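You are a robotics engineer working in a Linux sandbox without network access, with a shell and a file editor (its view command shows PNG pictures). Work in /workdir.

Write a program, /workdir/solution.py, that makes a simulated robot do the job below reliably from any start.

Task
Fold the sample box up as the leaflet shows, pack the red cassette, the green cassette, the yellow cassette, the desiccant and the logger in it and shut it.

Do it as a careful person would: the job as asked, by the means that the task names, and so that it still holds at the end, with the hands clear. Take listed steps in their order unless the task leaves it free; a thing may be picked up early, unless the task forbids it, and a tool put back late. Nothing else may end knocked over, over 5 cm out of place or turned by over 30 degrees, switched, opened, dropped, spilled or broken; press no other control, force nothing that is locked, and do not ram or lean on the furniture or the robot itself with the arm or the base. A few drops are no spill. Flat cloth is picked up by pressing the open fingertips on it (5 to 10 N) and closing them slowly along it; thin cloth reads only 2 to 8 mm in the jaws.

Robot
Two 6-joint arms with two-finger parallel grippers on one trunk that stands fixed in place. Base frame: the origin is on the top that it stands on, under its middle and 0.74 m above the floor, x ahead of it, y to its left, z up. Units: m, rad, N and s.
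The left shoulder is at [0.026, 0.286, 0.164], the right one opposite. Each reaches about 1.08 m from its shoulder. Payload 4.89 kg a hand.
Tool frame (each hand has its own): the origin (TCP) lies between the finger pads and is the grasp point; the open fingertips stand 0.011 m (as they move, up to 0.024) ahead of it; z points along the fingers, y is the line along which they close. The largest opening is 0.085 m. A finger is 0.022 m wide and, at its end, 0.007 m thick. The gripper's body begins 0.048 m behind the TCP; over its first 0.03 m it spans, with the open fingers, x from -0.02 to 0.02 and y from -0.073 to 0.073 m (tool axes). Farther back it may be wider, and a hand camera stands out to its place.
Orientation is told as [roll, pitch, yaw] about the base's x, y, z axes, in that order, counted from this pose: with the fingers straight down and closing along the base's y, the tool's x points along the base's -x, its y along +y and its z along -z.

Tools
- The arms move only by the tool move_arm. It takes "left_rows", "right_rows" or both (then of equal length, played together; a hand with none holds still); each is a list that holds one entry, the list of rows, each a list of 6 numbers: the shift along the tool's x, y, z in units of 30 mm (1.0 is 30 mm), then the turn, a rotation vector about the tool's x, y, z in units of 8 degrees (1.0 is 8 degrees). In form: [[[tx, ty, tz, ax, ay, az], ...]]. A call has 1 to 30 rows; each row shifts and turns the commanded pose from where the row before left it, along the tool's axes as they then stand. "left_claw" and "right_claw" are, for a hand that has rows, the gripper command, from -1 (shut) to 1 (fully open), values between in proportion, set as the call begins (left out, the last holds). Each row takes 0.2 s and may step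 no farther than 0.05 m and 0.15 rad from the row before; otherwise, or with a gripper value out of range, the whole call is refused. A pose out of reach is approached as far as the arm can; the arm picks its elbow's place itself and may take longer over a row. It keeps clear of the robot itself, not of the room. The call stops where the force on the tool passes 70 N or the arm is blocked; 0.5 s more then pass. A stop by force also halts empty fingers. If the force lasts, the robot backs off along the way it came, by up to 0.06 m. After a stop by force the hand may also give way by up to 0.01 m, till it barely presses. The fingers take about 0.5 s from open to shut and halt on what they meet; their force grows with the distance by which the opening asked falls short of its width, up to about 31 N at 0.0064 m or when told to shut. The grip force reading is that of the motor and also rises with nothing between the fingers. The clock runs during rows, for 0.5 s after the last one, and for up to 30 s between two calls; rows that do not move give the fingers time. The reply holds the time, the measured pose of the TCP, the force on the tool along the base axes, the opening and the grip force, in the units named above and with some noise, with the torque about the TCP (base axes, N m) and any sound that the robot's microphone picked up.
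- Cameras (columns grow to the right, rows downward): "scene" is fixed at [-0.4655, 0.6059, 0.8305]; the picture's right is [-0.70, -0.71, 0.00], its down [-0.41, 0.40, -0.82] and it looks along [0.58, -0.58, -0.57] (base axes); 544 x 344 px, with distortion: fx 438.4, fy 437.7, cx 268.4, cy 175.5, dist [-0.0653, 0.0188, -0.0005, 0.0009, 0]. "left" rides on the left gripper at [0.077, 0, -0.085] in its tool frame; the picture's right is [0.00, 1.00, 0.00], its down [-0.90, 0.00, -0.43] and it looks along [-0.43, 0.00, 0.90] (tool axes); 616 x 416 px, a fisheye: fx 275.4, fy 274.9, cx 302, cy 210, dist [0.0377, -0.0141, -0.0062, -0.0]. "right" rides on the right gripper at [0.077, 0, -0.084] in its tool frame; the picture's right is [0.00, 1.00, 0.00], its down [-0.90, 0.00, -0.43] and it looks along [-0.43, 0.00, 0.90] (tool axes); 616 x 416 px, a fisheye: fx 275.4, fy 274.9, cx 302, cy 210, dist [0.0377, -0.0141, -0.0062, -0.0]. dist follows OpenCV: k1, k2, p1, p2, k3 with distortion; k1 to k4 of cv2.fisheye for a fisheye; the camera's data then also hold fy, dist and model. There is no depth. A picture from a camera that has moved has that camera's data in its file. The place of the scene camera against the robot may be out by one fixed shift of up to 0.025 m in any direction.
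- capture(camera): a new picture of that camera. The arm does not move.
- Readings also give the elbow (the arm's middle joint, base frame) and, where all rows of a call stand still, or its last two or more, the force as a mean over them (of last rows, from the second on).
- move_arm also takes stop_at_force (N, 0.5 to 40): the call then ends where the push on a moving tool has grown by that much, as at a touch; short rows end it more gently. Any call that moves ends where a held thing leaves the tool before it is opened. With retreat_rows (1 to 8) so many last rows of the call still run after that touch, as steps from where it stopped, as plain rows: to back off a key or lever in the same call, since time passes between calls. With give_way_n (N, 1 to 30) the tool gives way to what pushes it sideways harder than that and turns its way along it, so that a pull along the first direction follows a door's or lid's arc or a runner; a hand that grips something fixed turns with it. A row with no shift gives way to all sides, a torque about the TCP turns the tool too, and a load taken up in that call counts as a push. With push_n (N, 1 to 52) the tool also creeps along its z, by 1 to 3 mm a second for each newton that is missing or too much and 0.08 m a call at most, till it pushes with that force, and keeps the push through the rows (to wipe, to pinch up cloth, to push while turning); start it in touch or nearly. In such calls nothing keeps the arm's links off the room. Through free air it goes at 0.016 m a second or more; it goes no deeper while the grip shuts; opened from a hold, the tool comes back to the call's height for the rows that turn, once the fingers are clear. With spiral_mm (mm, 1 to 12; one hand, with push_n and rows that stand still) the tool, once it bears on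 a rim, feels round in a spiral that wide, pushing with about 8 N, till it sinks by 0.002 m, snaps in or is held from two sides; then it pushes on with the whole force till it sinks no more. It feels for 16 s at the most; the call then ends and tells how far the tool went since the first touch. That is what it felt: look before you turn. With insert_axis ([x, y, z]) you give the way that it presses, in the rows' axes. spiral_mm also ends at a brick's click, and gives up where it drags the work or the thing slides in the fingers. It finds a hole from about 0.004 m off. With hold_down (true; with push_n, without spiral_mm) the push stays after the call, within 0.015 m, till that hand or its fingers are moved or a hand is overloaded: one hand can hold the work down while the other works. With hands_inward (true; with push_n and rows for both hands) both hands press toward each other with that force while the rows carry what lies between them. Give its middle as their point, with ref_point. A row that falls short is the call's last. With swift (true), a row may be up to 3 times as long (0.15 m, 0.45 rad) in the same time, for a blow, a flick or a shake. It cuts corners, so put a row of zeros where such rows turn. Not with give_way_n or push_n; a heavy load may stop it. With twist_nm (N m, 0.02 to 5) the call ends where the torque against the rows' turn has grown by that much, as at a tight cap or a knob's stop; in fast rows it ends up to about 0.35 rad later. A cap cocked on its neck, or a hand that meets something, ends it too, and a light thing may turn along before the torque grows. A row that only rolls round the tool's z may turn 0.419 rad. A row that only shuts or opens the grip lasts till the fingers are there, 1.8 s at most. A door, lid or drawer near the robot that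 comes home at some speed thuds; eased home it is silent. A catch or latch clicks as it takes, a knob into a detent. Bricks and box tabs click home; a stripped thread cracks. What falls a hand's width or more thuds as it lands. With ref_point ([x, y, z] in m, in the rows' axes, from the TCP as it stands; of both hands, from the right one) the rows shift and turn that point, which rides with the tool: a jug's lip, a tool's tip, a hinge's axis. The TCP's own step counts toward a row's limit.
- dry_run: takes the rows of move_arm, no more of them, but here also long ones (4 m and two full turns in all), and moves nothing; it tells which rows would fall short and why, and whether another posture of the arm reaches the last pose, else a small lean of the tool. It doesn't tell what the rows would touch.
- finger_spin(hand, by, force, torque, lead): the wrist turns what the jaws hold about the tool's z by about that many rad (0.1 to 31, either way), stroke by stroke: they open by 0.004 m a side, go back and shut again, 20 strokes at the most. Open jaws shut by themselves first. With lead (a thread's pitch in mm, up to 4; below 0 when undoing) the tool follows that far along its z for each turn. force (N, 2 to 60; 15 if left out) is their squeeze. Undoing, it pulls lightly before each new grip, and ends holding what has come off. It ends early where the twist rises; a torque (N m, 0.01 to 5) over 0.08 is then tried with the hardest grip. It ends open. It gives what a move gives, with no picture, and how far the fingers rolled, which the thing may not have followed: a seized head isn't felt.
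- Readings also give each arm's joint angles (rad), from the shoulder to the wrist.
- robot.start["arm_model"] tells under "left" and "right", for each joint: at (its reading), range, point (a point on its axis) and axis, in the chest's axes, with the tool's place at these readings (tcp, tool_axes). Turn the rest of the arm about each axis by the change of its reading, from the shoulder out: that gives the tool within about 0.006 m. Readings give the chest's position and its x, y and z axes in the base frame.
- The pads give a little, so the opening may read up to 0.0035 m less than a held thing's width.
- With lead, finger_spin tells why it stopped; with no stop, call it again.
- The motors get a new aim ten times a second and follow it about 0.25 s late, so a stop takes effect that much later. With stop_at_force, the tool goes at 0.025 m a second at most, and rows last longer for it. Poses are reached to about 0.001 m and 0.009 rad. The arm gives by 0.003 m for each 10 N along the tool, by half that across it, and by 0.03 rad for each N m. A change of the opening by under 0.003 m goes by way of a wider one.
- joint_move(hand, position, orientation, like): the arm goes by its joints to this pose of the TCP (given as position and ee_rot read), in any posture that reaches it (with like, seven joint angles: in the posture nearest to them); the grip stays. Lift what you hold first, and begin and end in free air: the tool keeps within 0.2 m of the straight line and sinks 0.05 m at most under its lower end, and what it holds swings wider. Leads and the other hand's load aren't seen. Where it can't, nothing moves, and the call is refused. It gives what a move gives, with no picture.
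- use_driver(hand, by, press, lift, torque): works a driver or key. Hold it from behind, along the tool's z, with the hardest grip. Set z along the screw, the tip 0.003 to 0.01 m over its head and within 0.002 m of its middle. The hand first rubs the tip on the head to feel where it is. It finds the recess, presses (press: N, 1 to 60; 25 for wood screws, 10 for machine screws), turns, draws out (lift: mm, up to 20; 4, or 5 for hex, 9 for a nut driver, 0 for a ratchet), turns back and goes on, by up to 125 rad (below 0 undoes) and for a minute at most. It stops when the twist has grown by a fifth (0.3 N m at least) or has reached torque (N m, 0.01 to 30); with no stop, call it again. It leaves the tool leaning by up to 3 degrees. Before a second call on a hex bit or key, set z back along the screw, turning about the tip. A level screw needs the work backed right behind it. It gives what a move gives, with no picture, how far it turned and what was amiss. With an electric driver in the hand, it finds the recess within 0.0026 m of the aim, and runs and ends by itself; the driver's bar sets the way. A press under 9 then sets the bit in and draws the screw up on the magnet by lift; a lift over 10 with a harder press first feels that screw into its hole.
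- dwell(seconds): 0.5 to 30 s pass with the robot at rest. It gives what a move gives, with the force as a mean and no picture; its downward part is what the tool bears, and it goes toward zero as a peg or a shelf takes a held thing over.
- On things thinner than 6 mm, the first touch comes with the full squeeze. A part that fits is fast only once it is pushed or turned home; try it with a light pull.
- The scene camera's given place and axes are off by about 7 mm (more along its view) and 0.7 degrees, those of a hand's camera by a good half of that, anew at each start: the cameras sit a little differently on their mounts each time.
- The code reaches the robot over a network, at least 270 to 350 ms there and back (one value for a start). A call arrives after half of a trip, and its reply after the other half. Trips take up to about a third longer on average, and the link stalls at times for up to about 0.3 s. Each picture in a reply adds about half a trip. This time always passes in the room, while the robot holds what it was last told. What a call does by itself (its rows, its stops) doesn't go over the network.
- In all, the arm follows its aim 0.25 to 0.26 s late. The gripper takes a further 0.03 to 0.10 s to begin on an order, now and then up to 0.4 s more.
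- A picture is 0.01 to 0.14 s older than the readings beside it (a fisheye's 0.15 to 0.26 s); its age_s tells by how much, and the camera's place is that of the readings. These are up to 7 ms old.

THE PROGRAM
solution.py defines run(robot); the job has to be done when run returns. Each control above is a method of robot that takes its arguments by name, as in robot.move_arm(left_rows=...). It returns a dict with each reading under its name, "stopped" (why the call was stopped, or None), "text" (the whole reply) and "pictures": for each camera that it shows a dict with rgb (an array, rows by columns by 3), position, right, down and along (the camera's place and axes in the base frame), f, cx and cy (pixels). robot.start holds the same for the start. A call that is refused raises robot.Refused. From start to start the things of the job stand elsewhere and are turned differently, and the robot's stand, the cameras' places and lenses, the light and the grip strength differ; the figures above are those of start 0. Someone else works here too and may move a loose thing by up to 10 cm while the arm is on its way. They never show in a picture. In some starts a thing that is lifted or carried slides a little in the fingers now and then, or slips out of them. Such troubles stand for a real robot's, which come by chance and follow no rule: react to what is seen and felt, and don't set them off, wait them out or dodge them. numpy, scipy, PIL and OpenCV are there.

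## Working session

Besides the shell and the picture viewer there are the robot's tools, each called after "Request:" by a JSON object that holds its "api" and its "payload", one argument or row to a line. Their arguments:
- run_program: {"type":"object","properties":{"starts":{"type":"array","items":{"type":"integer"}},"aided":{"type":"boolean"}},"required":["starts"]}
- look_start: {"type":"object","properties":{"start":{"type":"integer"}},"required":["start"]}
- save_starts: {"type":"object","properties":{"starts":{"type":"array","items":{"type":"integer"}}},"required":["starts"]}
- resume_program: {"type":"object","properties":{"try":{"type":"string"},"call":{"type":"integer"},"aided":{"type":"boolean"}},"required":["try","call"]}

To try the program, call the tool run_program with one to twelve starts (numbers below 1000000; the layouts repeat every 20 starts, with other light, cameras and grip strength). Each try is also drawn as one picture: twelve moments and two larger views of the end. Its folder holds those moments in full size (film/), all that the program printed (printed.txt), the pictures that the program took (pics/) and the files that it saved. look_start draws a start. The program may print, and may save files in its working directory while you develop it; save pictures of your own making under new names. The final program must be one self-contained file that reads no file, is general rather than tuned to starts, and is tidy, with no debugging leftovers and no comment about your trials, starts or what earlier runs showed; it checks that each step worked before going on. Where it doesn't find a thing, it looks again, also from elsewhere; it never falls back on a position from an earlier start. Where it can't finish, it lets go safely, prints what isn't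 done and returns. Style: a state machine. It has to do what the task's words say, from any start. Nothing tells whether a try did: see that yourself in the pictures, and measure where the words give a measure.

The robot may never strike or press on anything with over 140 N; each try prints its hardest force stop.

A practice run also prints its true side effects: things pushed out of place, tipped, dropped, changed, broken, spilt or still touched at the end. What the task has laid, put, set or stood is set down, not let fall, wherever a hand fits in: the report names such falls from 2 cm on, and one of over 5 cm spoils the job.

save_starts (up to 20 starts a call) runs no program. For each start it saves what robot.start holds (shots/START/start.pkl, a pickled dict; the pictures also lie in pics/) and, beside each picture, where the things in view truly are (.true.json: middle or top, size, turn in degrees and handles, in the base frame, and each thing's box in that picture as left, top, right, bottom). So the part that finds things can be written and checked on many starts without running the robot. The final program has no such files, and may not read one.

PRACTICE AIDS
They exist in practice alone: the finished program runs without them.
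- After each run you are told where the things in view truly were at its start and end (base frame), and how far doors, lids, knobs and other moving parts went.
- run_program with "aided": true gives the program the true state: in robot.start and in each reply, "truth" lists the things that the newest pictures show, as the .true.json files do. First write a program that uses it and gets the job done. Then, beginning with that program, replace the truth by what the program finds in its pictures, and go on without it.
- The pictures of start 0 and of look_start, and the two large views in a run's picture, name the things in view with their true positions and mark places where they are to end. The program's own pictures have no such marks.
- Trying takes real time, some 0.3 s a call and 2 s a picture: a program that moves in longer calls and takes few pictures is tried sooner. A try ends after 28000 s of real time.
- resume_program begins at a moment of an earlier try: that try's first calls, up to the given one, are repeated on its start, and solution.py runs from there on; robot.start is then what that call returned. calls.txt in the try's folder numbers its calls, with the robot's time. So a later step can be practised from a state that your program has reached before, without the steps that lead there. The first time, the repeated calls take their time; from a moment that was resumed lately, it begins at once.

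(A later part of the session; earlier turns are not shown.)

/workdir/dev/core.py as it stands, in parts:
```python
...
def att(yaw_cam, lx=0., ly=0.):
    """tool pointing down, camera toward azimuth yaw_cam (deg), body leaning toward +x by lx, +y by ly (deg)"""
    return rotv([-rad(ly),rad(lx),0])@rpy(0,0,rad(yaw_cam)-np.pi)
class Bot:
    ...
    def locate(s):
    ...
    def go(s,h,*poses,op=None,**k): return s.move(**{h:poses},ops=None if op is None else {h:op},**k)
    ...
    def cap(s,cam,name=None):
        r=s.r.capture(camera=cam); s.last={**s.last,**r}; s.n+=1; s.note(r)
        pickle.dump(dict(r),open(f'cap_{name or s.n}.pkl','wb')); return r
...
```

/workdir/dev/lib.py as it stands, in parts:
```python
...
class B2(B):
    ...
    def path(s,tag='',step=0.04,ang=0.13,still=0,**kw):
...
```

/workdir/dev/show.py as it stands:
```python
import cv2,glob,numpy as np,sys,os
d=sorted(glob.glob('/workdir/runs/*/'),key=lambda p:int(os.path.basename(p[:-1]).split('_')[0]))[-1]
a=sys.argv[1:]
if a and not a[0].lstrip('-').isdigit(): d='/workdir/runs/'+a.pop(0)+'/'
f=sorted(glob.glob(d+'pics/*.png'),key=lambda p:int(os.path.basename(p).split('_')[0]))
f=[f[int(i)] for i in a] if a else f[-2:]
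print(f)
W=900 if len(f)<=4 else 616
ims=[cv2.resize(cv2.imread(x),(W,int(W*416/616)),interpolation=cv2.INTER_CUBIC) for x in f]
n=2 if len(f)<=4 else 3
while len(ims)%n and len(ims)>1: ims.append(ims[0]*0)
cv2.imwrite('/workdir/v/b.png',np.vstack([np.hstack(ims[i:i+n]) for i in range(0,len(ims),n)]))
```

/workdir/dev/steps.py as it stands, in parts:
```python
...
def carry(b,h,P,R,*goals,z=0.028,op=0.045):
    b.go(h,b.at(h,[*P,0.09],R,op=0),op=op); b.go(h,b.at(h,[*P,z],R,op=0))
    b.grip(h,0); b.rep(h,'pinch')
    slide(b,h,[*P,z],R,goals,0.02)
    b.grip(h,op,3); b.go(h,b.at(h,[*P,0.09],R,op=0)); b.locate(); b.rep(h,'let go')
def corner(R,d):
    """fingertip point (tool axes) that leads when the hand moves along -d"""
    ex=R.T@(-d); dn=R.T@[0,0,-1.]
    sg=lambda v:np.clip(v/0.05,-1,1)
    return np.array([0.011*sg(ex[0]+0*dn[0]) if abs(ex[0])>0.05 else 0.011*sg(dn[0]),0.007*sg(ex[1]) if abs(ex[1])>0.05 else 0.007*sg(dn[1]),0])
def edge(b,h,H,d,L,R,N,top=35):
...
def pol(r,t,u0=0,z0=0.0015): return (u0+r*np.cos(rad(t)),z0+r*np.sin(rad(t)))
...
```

```bash
cd /workdir; cat >> dev/steps.py <<'E'
def raise2(b,h='right',drop=0.022,t0=11):
    R=att(-90,5); d=np.array([0,-1.,0])
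    at=lambda u,Z,R=R:b.at(h,np.array([0,-0.0865-u,Z]),R,corner(R,d))
    rep=lambda t:b.rep(h,t,corner(R,d))
    u,z=pol(0.2135,t0)
    b.go(h,at(u+0.012,0.2),at(u+0.012,z-drop),op=0); rep('low')
    b.go(h,at(u,z-drop),step=0.005)
    for t in (20,30,40,50,60,70,80,90,100):
        u,z=pol(0.2135,t); b.go(h,at(u,z-drop),step=0.012); rep(f'up{t}')
    return at,rep
E
cat > solution.py <<'E'
import sys; sys.path.insert(0,'/workdir/dev')
from steps import *
def run(robot):
    b=Bot(robot); b.op={'left':0.0,'right':0.0}; b.cap('right'); b.cap('scene'); b.locate(); b.rep('left')
    at,rep=raise2(b); h='right'
    b.cap('scene')
    b.go(h,*[at(*pol(0.2,t)) for t in range(95,55,-5)],step=0.015); rep('back');  b.cap('scene'); b.cap('right'); rep('')
E
cat > last.sh <<'E'
#!/bin/bash
d=$(ls -d /workdir/runs/*/ | sort -V | tail -1); echo $d; cat $d/log.txt | sed "s/ \(${2:-XX}\)=-\?[0-9]*//g" | cut -c1-${1:-220}; tail -1 $d/calls.txt
E
```

```text
(no output)
```

Request:
{"api": "resume_program", "payload": {
  "try": "041_start11",
  "call": 223,
  "aided": true
}}

```text
start 11: the program ran to its end; ended at 453 s after 17 calls; force stops 0; side effects: sample box is still touched; picture: runs/042_start11/film.png
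truly, at the start (base frame, m): sample box middle [0.149, -0.244, 0.002], turned -163.0 degrees; red cassette middle [0.44, 0.359, 0.016], turned -123.0 degrees; sample box inside top [0.149, -0.246, 0.003], turned -163.0 degrees; green cassette middle [0.416, 0.028, 0.016], turned -44.0 degrees; yellow cassette middle [0.335, 0.054, 0.016], turned -41.0 degrees; desiccant middle [0.335, 0.224, 0.015], turned 68.0 degrees; logger middle [0.575, 0.084, 0.01], turned 126.0 degrees; leaflet middle [0.48, -0.339, 0.133], turned -89.0 degrees; salt pot middle [0.459, 0.115, 0.03], turned -79.0 degrees; weighing dish middle [0.579, 0.275, 0.012], turned -95.0 degrees; spare beaker middle [0.518, -0.005, 0.048], turned -93.0 degrees; sample box left back ear middle [0.283, -0.32, 0.002], turned to 0.0 degrees (shut 90.0, open 0.0); sample box left side middle [0.251, -0.213, 0.002], turned to 0.0 degrees (shut 90.0, open 0.0); sample box left lid wing middle [0.306, -0.428, 0.002], turned to 0.0 degrees (shut 90.0, open 0.0); sample box left front ear middle [0.218, -0.106, 0.002], turned to -0.0 degrees (shut 90.0, open 0.0); sample box back wall middle [0.182, -0.351, 0.002], turned to -0.0 degrees (shut 90.0, open 0.0)
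truly, at the end (base frame, m): sample box middle [0.181, 0.176, 0.002], turned 179.0 degrees; sample box inside top [0.181, 0.174, 0.003], turned 179.0 degrees; green cassette middle [0.416, 0.028, 0.016], turned -44.0 degrees; yellow cassette middle [0.335, 0.054, 0.016], turned -41.0 degrees; desiccant middle [0.335, 0.224, 0.015], turned 68.0 degrees; logger middle [0.575, 0.084, 0.01], turned 126.0 degrees; sample box left side middle [0.263, 0.174, 0.027], turned to 89.9 degrees (shut 90.0, open 0.0); sample box inner wall middle [0.182, 0.255, 0.027], turned to 86.6 degrees (shut 90.0, open 0.0); sample box front wall middle [0.182, 0.262, 0.027], turned to 89.4 degrees (shut 90.0, open 0.0); sample box wall top middle [0.182, 0.259, 0.051], turned to 92.6 degrees (shut 90.0, open 0.0); sample box left back ear middle [0.233, 0.088, 0.026], turned to 82.7 degrees (shut 90.0, open 0.0); sample box right side middle [0.1, 0.177, 0.027], turned to 90.5 degrees (shut 90.0, open 0.0); sample box back wall middle [0.179, 0.064, 0.002], turned to 0.7 degrees (shut 90.0, open 0.0); sample box right back ear middle [0.126, 0.09, 0.026], turned to 84.2 degrees (shut 90.0, open 0.0); sample box lid flap middle [0.177, -0.112, 0.064], turned to 93.4 degrees (shut 90.0, open 0.0); sample box right lid wing middle [0.102, -0.037, 0.043], turned to 92.0 degrees (shut 90.0, open 0.0)
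truly, parts that move: sample box left back ear turns from 90 (shut) to 0 (open) degrees: 0 at the start, 0 to 82.7 on the way, 82.7 at the end; sample box left side turns from 90 (shut) to 0 (open) degrees: 0 at the start, 0 to 90.1 on the way, 89.9 at the end; sample box left lid wing turns from 90 (shut) to 0 (open) degrees: 0 at the start, 0 to 80.8 on the way, 80.8 at the end; sample box left front ear turns from 90 (shut) to 0 (open) degrees: -0 at the start, -0 to -0 on the way, -0 at the end; sample box back wall turns from 90 (shut) to 0 (open) degrees: -0 at the start, -0 to 0.8 on the way, 0.7 at the end; sample box inner wall turns from 90 (shut) to 0 (open) degrees: 86.5 at the start, 86.5 to 86.6 on the way, 86.6 at the end; sample box front wall turns from 90 (shut) to 0 (open) degrees: 89.4 at the start, 89.4 to 89.4 on the way, 89.4 at the end; sample box wall top turns from 90 (shut) to 0 (open) degrees: 92.7 at the start, 92.6 to 92.7 on the way, 92.6 at the end
```

```bash
cd /workdir; ./last.sh 200 'FW\|IW\|LS\|RS\|WT\|LFE\|RFE'; python dev/show.py -3 -2
```

```text
/workdir/runs/042_start11/
#2  l 38.3 32.4 4.3 F -3.2 2.2 28.4 op0.1 g29 taken | B(181,176,-1) BW=1 LBE=83 FLAP=94 RBE=84 RW=92
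#3 low r 1.9 -308.4 20.7 F -0.6 -0.0 -0.2 op0.1 g32  | B(181,176,-1) LBE=83 LW=81 LID=14 FLAP=94 RW=92
#5 up20 r 0.4 -287.9 53.3 F -0.3 -0.3 -0.5 op0.1 g32  | B(181,176,-1) LBE=83 LW=81 LID=20 FLAP=94 RW=92
#6 up30 r 0.1 -272.5 86.6 F -0.4 -0.6 0.3 op0.1 g29  | B(181,176,-1) LBE=83 LW=81 LID=29 FLAP=94 RW=92
#7 up40 r 0.6 -250.0 116.7 F 0.0 -0.9 -0.2 op0.1 g29  | B(181,176,-1) LBE=83 LW=81 LID=38 FLAP=94 RW=92
#8 up50 r 0.8 -224.2 143.4 F -0.7 -0.2 -0.2 op0.1 g29  | B(181,176,-1) LBE=83 LW=81 LID=46 FLAP=94 RW=92
#9 up60 r 0.6 -195.0 163.8 F -0.6 -0.3 -0.2 op0.1 g29  | B(181,176,-1) LBE=83 LW=81 LID=54 FLAP=94 RW=92
#10 up70 r 0.8 -161.3 180.3 F 0.6 0.1 -0.3 op0.1 g32  | B(181,176,-1) LBE=83 FLAP=94 RBE=84 RW=92
#11 up80 r -0.7 -124.5 190.4 F -0.4 -0.2 -0.3 op0.1 g32  | B(181,176,-1) LBE=83 LID=14 RBE=84 RW=92
#12 up90 r -0.9 -88.0 192.7 F -0.0 0.5 -0.3 op0.1 g31  | B(181,176,-1) LBE=83 LW=81 RBE=84 RW=92
#13 up100 r -0.5 -50.6 190.0 F -0.7 0.6 0.1 op0.1 g32  | B(181,176,-1) LBE=83 LW=81 RBE=84 RW=92
#15 back r 0.4 -187.7 175.6 F 0.2 -0.2 0.0 op0.1 g31  | B(181,176,-1) LBE=83 FLAP=93 RBE=84 RW=92
#17  r 0.4 -187.7 175.6 F 0.2 -0.2 0.0 op0.1 g31 taken | B(181,176,-1) LBE=83 FLAP=93 RBE=84 RW=92
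240 452.7 s capture
['/workdir/runs/042_start11/pics/289_scene.png', '/workdir/runs/042_start11/pics/291_scene.png']
```

```bash
cd /workdir; ls runs | tail -2; cat >> dev/steps.py <<'E'
def hold2(b,h,X,Y,R,depth=0.012,z0=0.09):
    b.go(h,b.at(h,[X,Y,z0],R,op=0),op=0)
    b.go(h,b.at(h,[X,Y,0.012],R))
    b.go(h,b.at(h,[X,Y,0.005-depth],R),step=0.004,still=2); b.rep(h,'hold')
def swing(b,h='left',X=0.04,lx=22):
    R=att(90,lx); L=0.1745
    at,rep=edge(b,h,(X,-0.0865),(0,1),L,R,12,top=40)
    b.go(h,*[at(*pol(L+0.002,t)) for t in range(35,4,-5)],at(L+0.012,0.008),step=0.015,still=1); rep('down')
    return at,rep
E
cat > solution.py <<'E'
import sys; sys.path.insert(0,'/workdir/dev')
from steps import *
def run(robot):
    b=Bot(robot); b.op={'left':0.0,'right':0.085}; b.cap('right'); b.locate(); b.rep('left')
    b.go('right',(np.array([0.2,-0.15,0.22]),att(-90)),op=0); b.cap('right'); b.locate()
    carry(b,'left',(0.0815,-0.03),att(90),(0.165,0.165,0),(0.137,0.165,0))
    b.go('left',b.at('left',[0.06,0.08,0.15],att(90,22)),op=0); b.cap('left'); b.locate()
    hold2(b,'right',0.04,-0.24,att(-90,4,-4)); b.cap('scene'); b.locate()
    at,rep=swing(b); b.cap('scene'); rep('')
E
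```

```text
041_start11
042_start11
```

Request:
{"api": "resume_program", "payload": {
  "try": "038_start11",
  "call": 136,
  "aided": true
}}

```text
start 11: the program ran to its end; ended at 298 s after 22 calls; force stops 0; side effects: sample box lid is still touched; picture: runs/043_start11/film.png
truly, at the start (base frame, m): sample box middle [0.149, -0.244, 0.002], turned -163.0 degrees; red cassette middle [0.44, 0.359, 0.016], turned -123.0 degrees; sample box inside top [0.149, -0.246, 0.003], turned -163.0 degrees; green cassette middle [0.416, 0.028, 0.016], turned -44.0 degrees; yellow cassette middle [0.335, 0.054, 0.016], turned -41.0 degrees; desiccant middle [0.335, 0.224, 0.015], turned 68.0 degrees; logger middle [0.575, 0.084, 0.01], turned 126.0 degrees; leaflet middle [0.48, -0.339, 0.133], turned -89.0 degrees; salt pot middle [0.459, 0.115, 0.03], turned -79.0 degrees; weighing dish middle [0.579, 0.275, 0.012], turned -95.0 degrees; spare beaker middle [0.518, -0.005, 0.048], turned -93.0 degrees; sample box left back ear middle [0.283, -0.32, 0.002], turned to 0.0 degrees (shut 90.0, open 0.0); sample box left side middle [0.251, -0.213, 0.002], turned to 0.0 degrees (shut 90.0, open 0.0); sample box left lid wing middle [0.306, -0.428, 0.002], turned to 0.0 degrees (shut 90.0, open 0.0); sample box left front ear middle [0.218, -0.106, 0.002], turned to -0.0 degrees (shut 90.0, open 0.0); sample box back wall middle [0.182, -0.351, 0.002], turned to -0.0 degrees (shut 90.0, open 0.0)
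truly, at the end (base frame, m): sample box middle [0.139, 0.164, 0.009], turned -180.0 degrees; red cassette middle [0.44, 0.359, 0.016], turned -123.0 degrees; sample box inside top [0.139, 0.162, 0.011], turned -180.0 degrees; green cassette middle [0.416, 0.028, 0.016], turned -44.0 degrees; yellow cassette middle [0.335, 0.054, 0.016], turned -41.0 degrees; desiccant middle [0.335, 0.224, 0.015], turned 68.0 degrees; logger middle [0.575, 0.084, 0.01], turned 126.0 degrees; sample box front wall middle [0.139, 0.248, 0.042], turned to 89.4 degrees (shut 90.0, open 0.0); sample box lid middle [0.139, -0.054, 0.001], turned to 0.0 degrees (shut 90.0, open 0.0); sample box inner wall middle [0.139, 0.241, 0.041], turned to 87.3 degrees (shut 90.0, open 0.0); sample box wall top middle [0.139, 0.243, 0.066], turned to 91.9 degrees (shut 90.0, open 0.0); sample box left lid wing middle [0.236, -0.057, 0.002], turned to 0.3 degrees (shut 90.0, open 0.0); sample box lid flap middle [0.139, -0.156, 0.001], turned to 0.2 degrees (shut 90.0, open 0.0); sample box left side middle [0.221, 0.162, 0.034], turned to 89.4 degrees (shut 90.0, open 0.0); sample box back wall middle [0.139, 0.052, 0.002], turned to 5.0 degrees (shut 90.0, open 0.0); sample box right lid wing middle [0.043, -0.057, 0.002], turned to 0.1 degrees (shut 90.0, open 0.0)
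truly, parts that move: sample box left back ear turns from 90 (shut) to 0 (open) degrees: 0 at the start, 0 to 82.8 on the way, 82.8 at the end; sample box left side turns from 90 (shut) to 0 (open) degrees: 0 at the start, 0 to 91.3 on the way, 89.4 at the end; sample box left lid wing turns from 90 (shut) to 0 (open) degrees: 0 at the start, 0 to 0.3 on the way, 0.3 at the end; sample box left front ear turns from 90 (shut) to 0 (open) degrees: -0 at the start, -0 to 89.6 on the way, 89.6 at the end; sample box back wall turns from 90 (shut) to 0 (open) degrees: -0 at the start, -0.1 to 34.6 on the way, 5 at the end; sample box wall top turns from 90 (shut) to 0 (open) degrees: 92.9 at the start, 91.9 to 92.9 on the way, 91.9 at the end; sample box right side turns from 90 (shut) to 0 (open) degrees: 91.5 at the start, 91.5 to 91.5 on the way, 91.5 at the end; sample box inner wall turns from 90 (shut) to 0 (open) degrees: 86.3 at the start, 86.3 to 87.3 on the way, 87.3 at the end
```

```bash
cd /workdir; ./last.sh 200 'FW\|IW\|LS\|RS\|WT\|LFE\|RFE'
```

```text
/workdir/runs/043_start11/
#1  l -0.6 199.3 148.7 F -0.0 -0.4 -0.7 op0.1 g30 taken | B(167,-16,1) LBE=83 RBE=84
#6 pinch l 80.5 -30.8 28.7 F 0.1 -0.5 -0.1 op3.0 g33  | B(167,-16,1) LBE=83 RBE=84
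#7 slid l 82.0 -29.8 29.0 F 1.3 -0.3 3.1 op3.0 g34  | B(138,165,0) LBE=83 RBE=84
#9 let go l 82.1 -30.9 93.2 F 0.7 0.1 -0.3 op44.9 g0  | B(138,165,0) LBE=83 RBE=84
#14 hold r 39.8 -240.0 2.7 F -5.4 -5.1 32.8 op0.1 g29  | B(138,166,0) LBE=83
#19 edge l 42.4 89.2 -0.0 F 1.0 23.6 6.9 op0.0 g31  | B(139,164,0)
#20 arc l 40.2 46.6 111.1 F 0.1 5.5 2.8 op0.0 g31 the left upper arm leant on something, up to 5 N | B(139,148,0,tilt35) BW=35
#21 down l 40.0 100.4 8.1 F 0.2 -0.1 -0.1 op0.0 g31  | B(139,164,0,tilt5) BW=5
#22  l 40.0 100.4 8.1 F 0.2 -0.1 -0.1 op0.0 g31 taken | B(139,164,0,tilt5) BW=5
158 297.5 s capture
```

```bash
cd /workdir; python - <<'E'
s=open('/workdir/dev/steps.py').read()
j=s.index('def swing(')
s=s[:j]+'''def lift1(b,h,H,d,L,R,N,angles=((55,0.002),(62,0.008),(70,0.018),(80,0.025),(90,0.025),(94,0.025))):
    at,rep=edge(b,h,H,d,L,R,N,top=40)
    L=L-N/3500
    for t,dr in angles:
        b.go(h,at(*pol(L-dr,t,0,0)),step=0.012); rep(f'up{t}')
    return at,rep
def swing(b,h='left',X=0.03,lx=12):
    R=att(90,lx); L=0.1745
    at,rep=lift1(b,h,(X,-0.0865),(0,1),L,R,10,((48,0.001),(55,0.003),(62,0.008),(70,0.016),(80,0.02),(91,0.02)))
    b.cap('scene'); rep('')
    b.go(h,*[at(*pol(L-0.018,t,0,0)) for t in (80,70,60,50,40)],at(0.17,0.09),at(0.19,0.09),step=0.012,still=1); rep('down')
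    return at,rep
'''
open('/workdir/dev/steps.py','w').write(s)
E
cat > solution.py <<'E'
import sys; sys.path.insert(0,'/workdir/dev')
from steps import *
def run(robot):
    b=Bot(robot); b.op={'left':0.0,'right':0.085}; b.cap('right'); b.locate(); b.rep('left')
    b.go('right',(np.array([0.2,-0.15,0.22]),att(-90)),op=0); b.cap('right'); b.locate()
    carry(b,'left',(0.0815,-0.03),att(90),(0.168,0.10,0))
    b.go('left',b.at('left',[0.03,0.08,0.15],att(90,12)),op=0); b.cap('left'); b.locate()
    hold2(b,'right',0.03,-0.24,att(-90,4,-4)); b.cap('scene'); b.locate()
    at,rep=swing(b); b.cap('scene'); rep('')
    h='left'; R=att(90,12)
    top=lambda t,e=0:b.at(h,[0.03,-0.0865+0.17*np.cos(rad(t))-(0.052+e)*np.sin(rad(t)),0.0015+0.17*np.sin(rad(t))+(0.052+e)*np.cos(rad(t))],R)
    b.go(h,at(0.19,0.19),top(45,0.01)); b.go(h,*[top(t) for t in range(40,-1,-10)],step=0.015,still=3); b.rep(h,'flat')
    b.go(h,top(10),top(20),top(35),step=0.015,still=3); b.rep(h,'up'); b.cap('scene'); b.rep(h)
E
```

```text
(no output)
```

Request:
{"api": "resume_program", "payload": {
  "try": "038_start11",
  "call": 136,
  "aided": true
}}

```text
start 11: the program ran to its end; ended at 316 s after 33 calls; force stops 0; side effects: sample box lid is still touched; picture: runs/044_start11/film.png
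truly, at the start (base frame, m): sample box middle [0.149, -0.244, 0.002], turned -163.0 degrees; red cassette middle [0.44, 0.359, 0.016], turned -123.0 degrees; sample box inside top [0.149, -0.246, 0.003], turned -163.0 degrees; green cassette middle [0.416, 0.028, 0.016], turned -44.0 degrees; yellow cassette middle [0.335, 0.054, 0.016], turned -41.0 degrees; desiccant middle [0.335, 0.224, 0.015], turned 68.0 degrees; logger middle [0.575, 0.084, 0.01], turned 126.0 degrees; leaflet middle [0.48, -0.339, 0.133], turned -89.0 degrees; salt pot middle [0.459, 0.115, 0.03], turned -79.0 degrees; weighing dish middle [0.579, 0.275, 0.012], turned -95.0 degrees; spare beaker middle [0.518, -0.005, 0.048], turned -93.0 degrees; sample box left back ear middle [0.283, -0.32, 0.002], turned to 0.0 degrees (shut 90.0, open 0.0); sample box left side middle [0.251, -0.213, 0.002], turned to 0.0 degrees (shut 90.0, open 0.0); sample box left lid wing middle [0.306, -0.428, 0.002], turned to 0.0 degrees (shut 90.0, open 0.0); sample box left front ear middle [0.218, -0.106, 0.002], turned to -0.0 degrees (shut 90.0, open 0.0); sample box back wall middle [0.182, -0.351, 0.002], turned to -0.0 degrees (shut 90.0, open 0.0)
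truly, at the end (base frame, m): sample box middle [0.168, 0.098, 0.002], turned -180.0 degrees; red cassette middle [0.44, 0.359, 0.016], turned -123.0 degrees; sample box inside top [0.168, 0.097, 0.003], turned -180.0 degrees; green cassette middle [0.416, 0.028, 0.016], turned -44.0 degrees; yellow cassette middle [0.335, 0.054, 0.016], turned -41.0 degrees; desiccant middle [0.335, 0.224, 0.015], turned 68.0 degrees; logger middle [0.575, 0.084, 0.01], turned 126.0 degrees; sample box lid middle [0.169, -0.12, 0.001], turned to 0.0 degrees (shut 90.0, open 0.0); sample box left lid wing middle [0.265, -0.123, 0.002], turned to 0.3 degrees (shut 90.0, open 0.0); sample box lid flap middle [0.169, -0.222, 0.001], turned to 0.2 degrees (shut 90.0, open 0.0); sample box right lid wing middle [0.073, -0.123, 0.002], turned to 0.1 degrees (shut 90.0, open 0.0); sample box wall top middle [0.168, 0.182, 0.051], turned to 92.6 degrees (shut 90.0, open 0.0); sample box back wall middle [0.169, -0.013, 0.002], turned to -0.0 degrees (shut 90.0, open 0.0); sample box left side middle [0.25, 0.098, 0.027], turned to 89.5 degrees (shut 90.0, open 0.0); sample box inner wall middle [0.168, 0.178, 0.027], turned to 86.6 degrees (shut 90.0, open 0.0); sample box front wall middle [0.168, 0.185, 0.027], turned to 89.4 degrees (shut 90.0, open 0.0)
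truly, parts that move: sample box left back ear turns from 90 (shut) to 0 (open) degrees: 0 at the start, 0 to 88.8 on the way, 86.7 at the end; sample box left side turns from 90 (shut) to 0 (open) degrees: 0 at the start, 0 to 91.3 on the way, 89.5 at the end; sample box left lid wing turns from 90 (shut) to 0 (open) degrees: 0 at the start, 0 to 0.3 on the way, 0.3 at the end; sample box left front ear turns from 90 (shut) to 0 (open) degrees: -0 at the start, -0 to 89.6 on the way, 89.6 at the end; sample box back wall turns from 90 (shut) to 0 (open) degrees: -0 at the start, -0.3 to 79.1 on the way, -0 at the end; sample box wall top turns from 90 (shut) to 0 (open) degrees: 92.9 at the start, 92.6 to 92.9 on the way, 92.6 at the end; sample box right side turns from 90 (shut) to 0 (open) degrees: 91.5 at the start, 91.5 to 91.5 on the way, 91.5 at the end; sample box inner wall turns from 90 (shut) to 0 (open) degrees: 86.3 at the start, 86.3 to 86.6 on the way, 86.6 at the end
```

```bash
cd /workdir; ./last.sh 200 'FW\|IW\|LS\|RS\|WT\|LFE\|RFE'; python dev/show.py -3 -2
```

```text
/workdir/runs/044_start11/
#1  l -0.6 199.3 148.7 F -0.0 -0.4 -0.7 op0.1 g30 taken | B(167,-16,1) LBE=83 RBE=84
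#6 pinch l 81.1 -30.6 28.8 F 0.7 -0.5 0.3 op2.8 g33  | B(167,-16,1) LBE=83 RBE=84
#7 slid l 81.2 -30.4 29.2 F 0.5 -0.5 0.3 op2.8 g34  | B(168,100,0) LBE=83 RBE=84
#9 let go l 81.8 -31.1 93.1 F 0.5 0.2 -0.3 op44.9 g0  | B(168,100,0) LBE=83 RBE=84
#14 hold r 29.7 -240.1 2.4 F -7.7 -1.2 36.0 op0.1 g28  | B(168,100,0) LBE=83
#19 edge l 30.8 88.7 -0.1 F 0.2 20.7 6.5 op0.0 g31  | B(168,98,0)
#20 arc l 30.8 45.3 111.5 F 0.1 5.1 2.6 op0.0 g29  | B(168,78,0,tilt40) BW=38 LID=2
#21 up48 l 30.7 27.7 128.8 F 0.5 4.3 2.6 op0.0 g31  | B(168,69,0,tilt48) BW=47 LID=1
#22 up55 l 29.0 10.2 139.2 F 0.9 0.6 -0.1 op0.0 g30  | B(168,60,0,tilt56) BW=50 LID=6
#23 up62 l 28.8 -10.4 145.7 F 0.0 0.7 -0.6 op0.0 g31  | B(168,49,0,tilt64) LBE=87 LID=9
#24 up70 l 29.5 -34.2 147.3 F -0.4 0.5 0.9 op0.0 g29  | B(168,37,0,tilt72) LBE=88 LID=10
#25 up80 l 29.5 -60.8 150.3 F 1.1 1.7 -0.1 op0.0 g29  | B(169,24,0,tilt81) LBE=88 LID=11
#26 up91 l 28.8 -90.0 152.6 F 0.3 0.6 -0.3 op0.0 g28  | B(169,9,0,tilt91) LBE=89 LID=12
#27  l 28.8 -90.0 152.6 F 0.3 0.6 -0.3 op0.0 g28 taken | B(169,9,0,tilt91) BW=79 LBE=89 LID=12
#28 down l 29.4 103.4 90.8 F -0.9 0.7 -0.7 op0.0 g32  | B(168,90,0,tilt26) BW=26 LBE=87
#29  l 29.4 103.4 90.8 F -0.9 0.7 -0.7 op0.0 g32 taken | B(168,90,0,tilt26) BW=26 LBE=87
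#31 flat l 29.7 82.0 53.6 F 0.4 0.8 0.3 op0.0 g32  | B(168,98,0)
#32 up l 28.6 22.1 142.7 F 0.2 0.4 0.0 op0.0 g31  | B(168,98,0)
#33  l 28.6 22.1 142.7 F 0.2 0.4 0.0 op0.0 g31 taken | B(168,98,0)
169 315.6 s capture
['/workdir/runs/044_start11/pics/204_scene.png', '/workdir/runs/044_start11/pics/206_scene.png']
```

```bash
cd /workdir; ls; ls runs | tail -5; cat solution.py; cat dev/lib.py dev/core.py
```

```text
dev
last.sh
pics
runs
shots
solution.py
start0
v
040_start11
041_start11
042_start11
043_start11
044_start11
import sys; sys.path.insert(0,'/workdir/dev')
from steps import *
def run(robot):
    b=Bot(robot); b.op={'left':0.0,'right':0.085}; b.cap('right'); b.locate(); b.rep('left')
    b.go('right',(np.array([0.2,-0.15,0.22]),att(-90)),op=0); b.cap('right'); b.locate()
    carry(b,'left',(0.0815,-0.03),att(90),(0.168,0.10,0))
    b.go('left',b.at('left',[0.03,0.08,0.15],att(90,12)),op=0); b.cap('left'); b.locate()
    hold2(b,'right',0.03,-0.24,att(-90,4,-4)); b.cap('scene'); b.locate()
    at,rep=swing(b); b.cap('scene'); rep('')
    h='left'; R=att(90,12)
    top=lambda t,e=0:b.at(h,[0.03,-0.0865+0.17*np.cos(rad(t))-(0.052+e)*np.sin(rad(t)),0.0015+0.17*np.sin(rad(t))+(0.052+e)*np.cos(rad(t))],R)
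    b.go(h,at(0.19,0.19),top(45,0.01)); b.go(h,*[top(t) for t in range(40,-1,-10)],step=0.015,still=3); b.rep(h,'flat')
    b.go(h,top(10),top(20),top(35),step=0.015,still=3); b.rep(h,'up'); b.cap('scene'); b.rep(h)
import numpy as np, os, sys, pickle, json
from scipy.spatial.transform import Rotation as Rot
from PIL import Image
import cv2
np.set_printoptions(precision=4,suppress=True,linewidth=160)
R0=np.diag([-1.,1.,-1.])
def rpy(r,p,y): return Rot.from_euler('xyz',[r,p,y]).as_matrix()@R0
def rotv(v): return Rot.from_rotvec(np.array(v,float)).as_matrix()
def unit(v):
    v=np.array(v,float); return v/np.linalg.norm(v)
def frame(z,y):
    z=unit(z); y=np.array(y,float); y=unit(y-z*(y@z)); return np.column_stack([np.cross(y,z),y,z])
class B:
    def __init__(s,robot):
        s.r=robot; s.last=robot.start; s.sync(); s.n=0
    def sync(s,hands=('left','right')):
        if not hasattr(s,'cmd'): s.cmd={}
        for h in hands: s.cmd[h]=s.pose(h)
    def pose(s,h): return (np.array(s.last[h+'_position']),rpy(*s.last[h+'_ee_rot']))
    def rows(s,h,p,R,step=0.04,ang=0.13):
        p0,Ra=s.cmd[h]
        rv=Rot.from_matrix(Ra.T@R).as_rotvec()
        n=int(max(1,np.ceil(np.linalg.norm(p-p0)/step),np.ceil(np.linalg.norm(rv)/ang)))
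        out=[];Rc=Ra
        for i in range(n):
            out.append([float(v) for v in list(Rc.T@(p-p0)/n/0.03)+list(rv/n/np.radians(8))])
            Rc=Rc@rotv(rv/n)
        return out
    def show(s,h,tag=''):
        r=s.last
        extra=[l for l in r['text'].split('\n') if not l.startswith(('t:','left_','right_','chest','left joints allow','right joints allow'))]
        print(tag,h,'t',r['t'],r[h+'_position'],r[h+'_ee_rot'],'F',r[h+'_force'],'op',r[h+'_opening'],'q',r[h+'_joint angles'],r['stopped'],extra)
    def go(s,h,p,R,step=0.04,**k):
        rows=s.rows(h,np.array(p,float),R,step)
        for i in range(0,len(rows),30):
            r=s.r.move_arm(**{h+'_rows':[rows[i:i+30]]},**k)
        s.last=r
        s.cmd[h]=(np.array(p,float),R)
        if r['stopped'] or 'out of reach' in r['text']: s.sync([h])
        s.show(h)
        return r
    def cap(s,cam,name=None):
        r=s.r.capture(camera=cam)
        s.n+=1
        pickle.dump({k:v for k,v in r.items()},open(f'cap_{name or s.n}.pkl','wb'))
        return r
def project(pic,P):
    P=np.atleast_2d(P)-np.array(pic['position'])
    x=P@np.array(pic['right']);y=P@np.array(pic['down']);z=P@np.array(pic['along'])
    d=pic['dist']
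    if pic['model']=='fisheye':
        r=np.hypot(x,y)+1e-12; th=np.arctan2(r,z); t2=th*th
        k=th*(1+t2*(d[0]+t2*(d[1]+t2*(d[2]+t2*d[3]))))/r
        u,v=x*k,y*k
    else:
        a,b=x/z,y/z; r2=a*a+b*b; k=1+r2*(d[0]+r2*(d[1]+r2*d[4]))
        u=a*k+2*d[2]*a*b+d[3]*(r2+2*a*a); v=b*k+d[2]*(r2+2*b*b)+2*d[3]*a*b
    return np.column_stack([u*pic['f']+pic['cx'],v*pic['fy']+pic['cy']])
def ortho(pic,o,ex,ey,W,H,res):
    """picture of the plane through o; columns along ex, rows along ey, centred on o"""
    u,v=np.meshgrid((np.arange(W)-W/2)*res,(np.arange(H)-H/2)*res)
    P=np.array(o)+u.reshape(-1,1)*np.array(ex)+v.reshape(-1,1)*np.array(ey)
    m=project(pic,P).reshape(H,W,2).astype(np.float32)
    return cv2.remap(np.ascontiguousarray(pic['rgb']),m[...,0],m[...,1],cv2.INTER_CUBIC)

def truth(r):
    return {t['name'].replace('sample box ',''):t for t in r.get('truth') or []}
def angs(r):
    T=truth(r); s=''
    if 'sample box' in T: t=T['sample box']; s=f"B({t['centre'][0]*1000:.0f},{t['centre'][1]*1000:.0f},{t['yaw']%360-180:.0f}{',tilt%s'%t['tilt'] if t['tilt'] else ''}) "
    ab=lambda n:''.join(w[0] for w in n.split()).upper() if ' ' in n else n
    return s+' '.join(f"{n}={t['now']}" if False else f"{SHORT.get(n,n)}={t['now']:.0f}" for n,t in sorted(T.items()) if 'now' in t and abs(t['now'])>=0.8)
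SHORT={'left side':'LS','right side':'RS','left front ear':'LFE','right front ear':'RFE','left back ear':'LBE','right back ear':'RBE','front wall':'FW','wall top':'WT','inner wall':'IW','back wall':'BW','lid':'LID','lid flap':'FLAP','left lid wing':'LW','right lid wing':'RW'}
def Rz(a): return rotv([0,0,a])
def Rx(a): return rotv([a,0,0])
def Ry(a): return rotv([0,a,0])
rad=np.radians

def tipz(op):
    """fingertip ahead of the TCP for an opening"""
    y=0.037-(0.085-op)/2
    return 0.011+np.sqrt(0.05745**2-y*y)-0.04395
def claw(op): return float(np.clip(op/0.085*2-1,-1,1))
class B2(B):
    quiet=False
    def show(s,h,tag=''):
        if s.quiet: return
        r=s.last
        extra=[l[:130] for l in r['text'].split('\n') if not l.startswith(('t:','left_','right_','chest','left joints allow','right joints allow','head pan'))]
        ex=' '.join(extra).replace('the force on the tool changed by as much as was asked','TOUCH').split('; the commanded')[0].replace('stopped in row','stop').replace(' (right hand)','').replace(' (left hand)','')
        log(tag,h[0],' '.join(f'{v*1000:.1f}' for v in r[h+'_position']),'F',*r[h+'_force'],f"op{r[h+'_opening']*1000:.1f}",ex,'|',angs(r))
    def path(s,tag='',step=0.04,ang=0.13,still=0,**kw):
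        P={h:kw.pop(h) for h in ('left','right') if h in kw}
        rows={h:[] for h in P}
        n=len(next(iter(P.values())))
        for i in range(n):
            m=1
            for h in P:
                p,R=P[h][i]; p0,Ra=s.cmd[h]
                m=max(m,np.ceil(np.linalg.norm(np.array(p)-p0)/step-1e-6),np.ceil(Rot.from_matrix(Ra.T@R).magnitude()/ang))
            m=int(m)
            for h in P:
                p,R=P[h][i]; p=np.array(p,float); p0,Ra=s.cmd[h]
                rv=Rot.from_matrix(Ra.T@R).as_rotvec()/m; Rc=Ra
                for k in range(m):
                    rows[h].append([float(v) for v in list(Rc.T@(p-p0)/m/0.03)+list(rv/np.radians(8))]); Rc=Rc@rotv(rv)
                s.cmd[h]=(p,R)
        for h in P: rows[h]+=[[0.]*6]*still
        N=len(rows[next(iter(P))])
        for i in range(0,N,30):
            r=s.last=s.r.move_arm(**{h+'_rows':[rows[h][i:i+30]] for h in P},**kw)
            if r['stopped'] or 'out of reach' in r['text'] or 'push_n' in kw:
                s.sync(list(P))
                if r['stopped']: break
        for h in P: s.show(h,tag)
        return r
    def go(s,h,p,R=None,tag='',**k):
        return s.path(tag,**{h:[(p,s.cmd[h][1] if R is None else R)]},**k)
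    def by(s,h,d,tag='',**k):
        return s.go(h,s.cmd[h][0]+np.array(d),None,tag,**k)
    def grip(s,h,op,n=3):
        return s.path('grip',**{h:[s.cmd[h]],h+'_claw':claw(op)},still=n-1)

def log(*a):
    with open('log.txt','a') as f: print(*a,file=f)
def box(r):
    t=truth(r)['sample box']; return np.array(t['centre'][:2]+[0]),rad(t['yaw']+180)
import numpy as np, pickle, cv2
from scipy.spatial.transform import Rotation as Rot
from lib import log, truth, angs, project, ortho, rotv, unit, Rx, Ry, Rz, rad, rpy, tipz, claw, SHORT
HANDS=('left','right')
def att(yaw_cam, lx=0., ly=0.):
    """tool pointing down, camera toward azimuth yaw_cam (deg), body leaning toward +x by lx, +y by ly (deg)"""
    return rotv([-rad(ly),rad(lx),0])@rpy(0,0,rad(yaw_cam)-np.pi)
class Bot:
    strict=True
    def __init__(s,robot):
        s.r=robot; s.last=robot.start; s.cmd={h:s.pose(h) for h in HANDS}; s.op={h:s.last[h+'_opening'] for h in HANDS}
        s.T={}; s.note(s.last); s.n=0; s.c=np.zeros(3); s.a=0.
    def note(s,r):
        s.T.update(truth(r))
    def pose(s,h): return (np.array(s.last[h+'_position']),rpy(*s.last[h+'_ee_rot']))
    def force(s,h): return Rz(-s.a)@np.array(s.last[h+'_force'])
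    def locate(s):
        T=truth(s.last)
        if 'sample box' not in T: log('box not in truth'); return
        t=T['sample box']; a=rad(t['yaw']+180); a=(a+np.pi)%(2*np.pi)-np.pi
        loc={'left side':(0.0815,0),'right side':(-0.0815,0),'front wall':(0,0.0865),'back wall':(0,-0.0865)}
        A=[(0,0)];Bp=[t['centre'][:2]]
        for n,l in loc.items():
            if n in T: A.append(l);Bp.append(T[n]['pivot'][:2])
        A=np.array(A,float);Bp=np.array(Bp)
        if len(A)>=4:
            a0=A-A.mean(0);b0=Bp-Bp.mean(0)
            a2=np.arctan2((a0[:,0]*b0[:,1]-a0[:,1]*b0[:,0]).sum(),(a0*b0).sum()); a=(a+a2)/2
        c=(Bp-A@Rz(a)[:2,:2].T).mean(0)
        s.c=np.array([c[0],c[1],0]); s.a=a
    def at(s,h,P,R,off=(0,0,0),op=None):
        """pose with the fingertip point (plus off, tool axes) at P; box frame"""
        op=s.op[h] if op is None else op
        Rw=Rz(s.a)@R
        return s.c+Rz(s.a)@np.array(P,float)-Rw@(np.array(off,float)+[0,0,tipz(op)]),Rw
    def tip(s,h,off=(0,0,0)):
        p,R=s.pose(h); return Rz(-s.a)@(p+R@(np.array(off,float)+[0,0,tipz(max(0,min(0.085,s.last[h+'_opening'])))])-s.c)
    def rep(s,h,tag='',off=(0,0,0)):
        r=s.last
        ex=' '.join(l for l in r['text'].split('\n') if not l.startswith(('t:','left_','right_','chest','left joints allow','right joints allow','head pan','stops so far')))
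        ex=ex.replace('the force on the tool changed by as much as was asked','TOUCH').split('; the commanded')[0].replace('stopped in row','stop').replace(' hand)',')').replace('out of reach, approached as far as the arm can','REACH')
        log(f'#{s.n}',tag,h[0],' '.join(f'{v*1000:.1f}' for v in s.tip(h,off)),'F',*s.force(h).round(1),f"op{r[h+"_opening"]*1000:.1f} g{r[h+"_grasp_force"]:.0f}",ex[:150],'|',angs(r))
    def move(s,step=0.04,ang=0.13,still=0,ops=None,**kw):
        P={h:list(kw.pop(h)) for h in HANDS if h in kw}
        for h,o in (ops or {}).items(): kw[h+'_claw']=claw(o); s.op[h]=o
        dense={h:[] for h in P}; cur={h:s.cmd[h] for h in P}
        for i in range(len(next(iter(P.values())))):
            m=int(max(max(1,np.ceil(np.linalg.norm(P[h][i][0]-cur[h][0])/step-1e-6),np.ceil(Rot.from_matrix(cur[h][1].T@P[h][i][1]).magnitude()/ang)) for h in P))
            for h in P:
                (p,R),(p0,Ra)=P[h][i],cur[h]; rv=Rot.from_matrix(Ra.T@R).as_rotvec()
                dense[h]+=[(p0+(p-p0)*k/m,Ra@rotv(rv*k/m)) for k in range(1,m+1)]; cur[h]=(p,R)
        for h in P: dense[h]+=[cur[h]]*still
        N=len(dense[h]); i=0
        while i<N:
            rows={}
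            for h in P:
                p0,Ra=s.cmd[h]; rows[h]=[]
                for p,R in dense[h][i:i+30]:
                    row=np.r_[Ra.T@(p-p0)/0.03,Rot.from_matrix(Ra.T@R).as_rotvec()/rad(8)]
                    rows[h].append([float(v) for v in np.round(row,7)]); p0,Ra=p,R
                s.cmd[h]=(p0,Ra)
            r=s.last=s.r.move_arm(**{h+'_rows':[rows[h]] for h in P},**kw); s.n+=1; s.note(r)
            i+=30
            if r['stopped'] or 'out of reach' in r['text']:
                for h in P: s.cmd[h]=s.pose(h)
                if r['stopped'] and 'limit' in r['stopped']: s.rep(h,'!!'); raise RuntimeError('force stop')
                if 'out of reach' in r['text'] and s.strict: s.rep(h,'!!'); raise RuntimeError('reach')
                if r['stopped'] and 'left the tool' in r['stopped']:
                    return s.move(step,ang,still,**{h:[cur[h]] for h in P},**kw)
                if 'stop_at_force' not in kw or not r['stopped']: s.rep(h,'!!')
                return False
            if 'heard' in r['text'] or 'sound' in r['text']: s.rep(h,'sound')
        return True
    def go(s,h,*poses,op=None,**k): return s.move(**{h:poses},ops=None if op is None else {h:op},**k)
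    def by(s,h,d,**k):
        p,R=s.cmd[h]; return s.go(h,(p+Rz(s.a)@np.array(d,float),R),**k)
    def grip(s,h,op,n=4): return s.go(h,s.cmd[h],op=op,still=n)
    def cap(s,cam,name=None):
        r=s.r.capture(camera=cam); s.last={**s.last,**r}; s.n+=1; s.note(r)
        pickle.dump(dict(r),open(f'cap_{name or s.n}.pkl','wb')); return r
    def dwell(s,t):
        s.last=s.r.dwell(seconds=t); s.n+=1; s.note(s.last)
    def can(s,h,*poses):
        p0,Ra=s.cmd[h]; rows=[]
        for p,R in poses:
            rows.append([float(v) for v in np.r_[Ra.T@(p-p0)/0.03,Rot.from_matrix(Ra.T@R).as_rotvec()/rad(8)]]); p0,Ra=p,R
        r=s.r.dry_run(**{h+'_rows':[rows]}); s.n+=1; s.why=r['text']
        return 'short' not in r['text']
```

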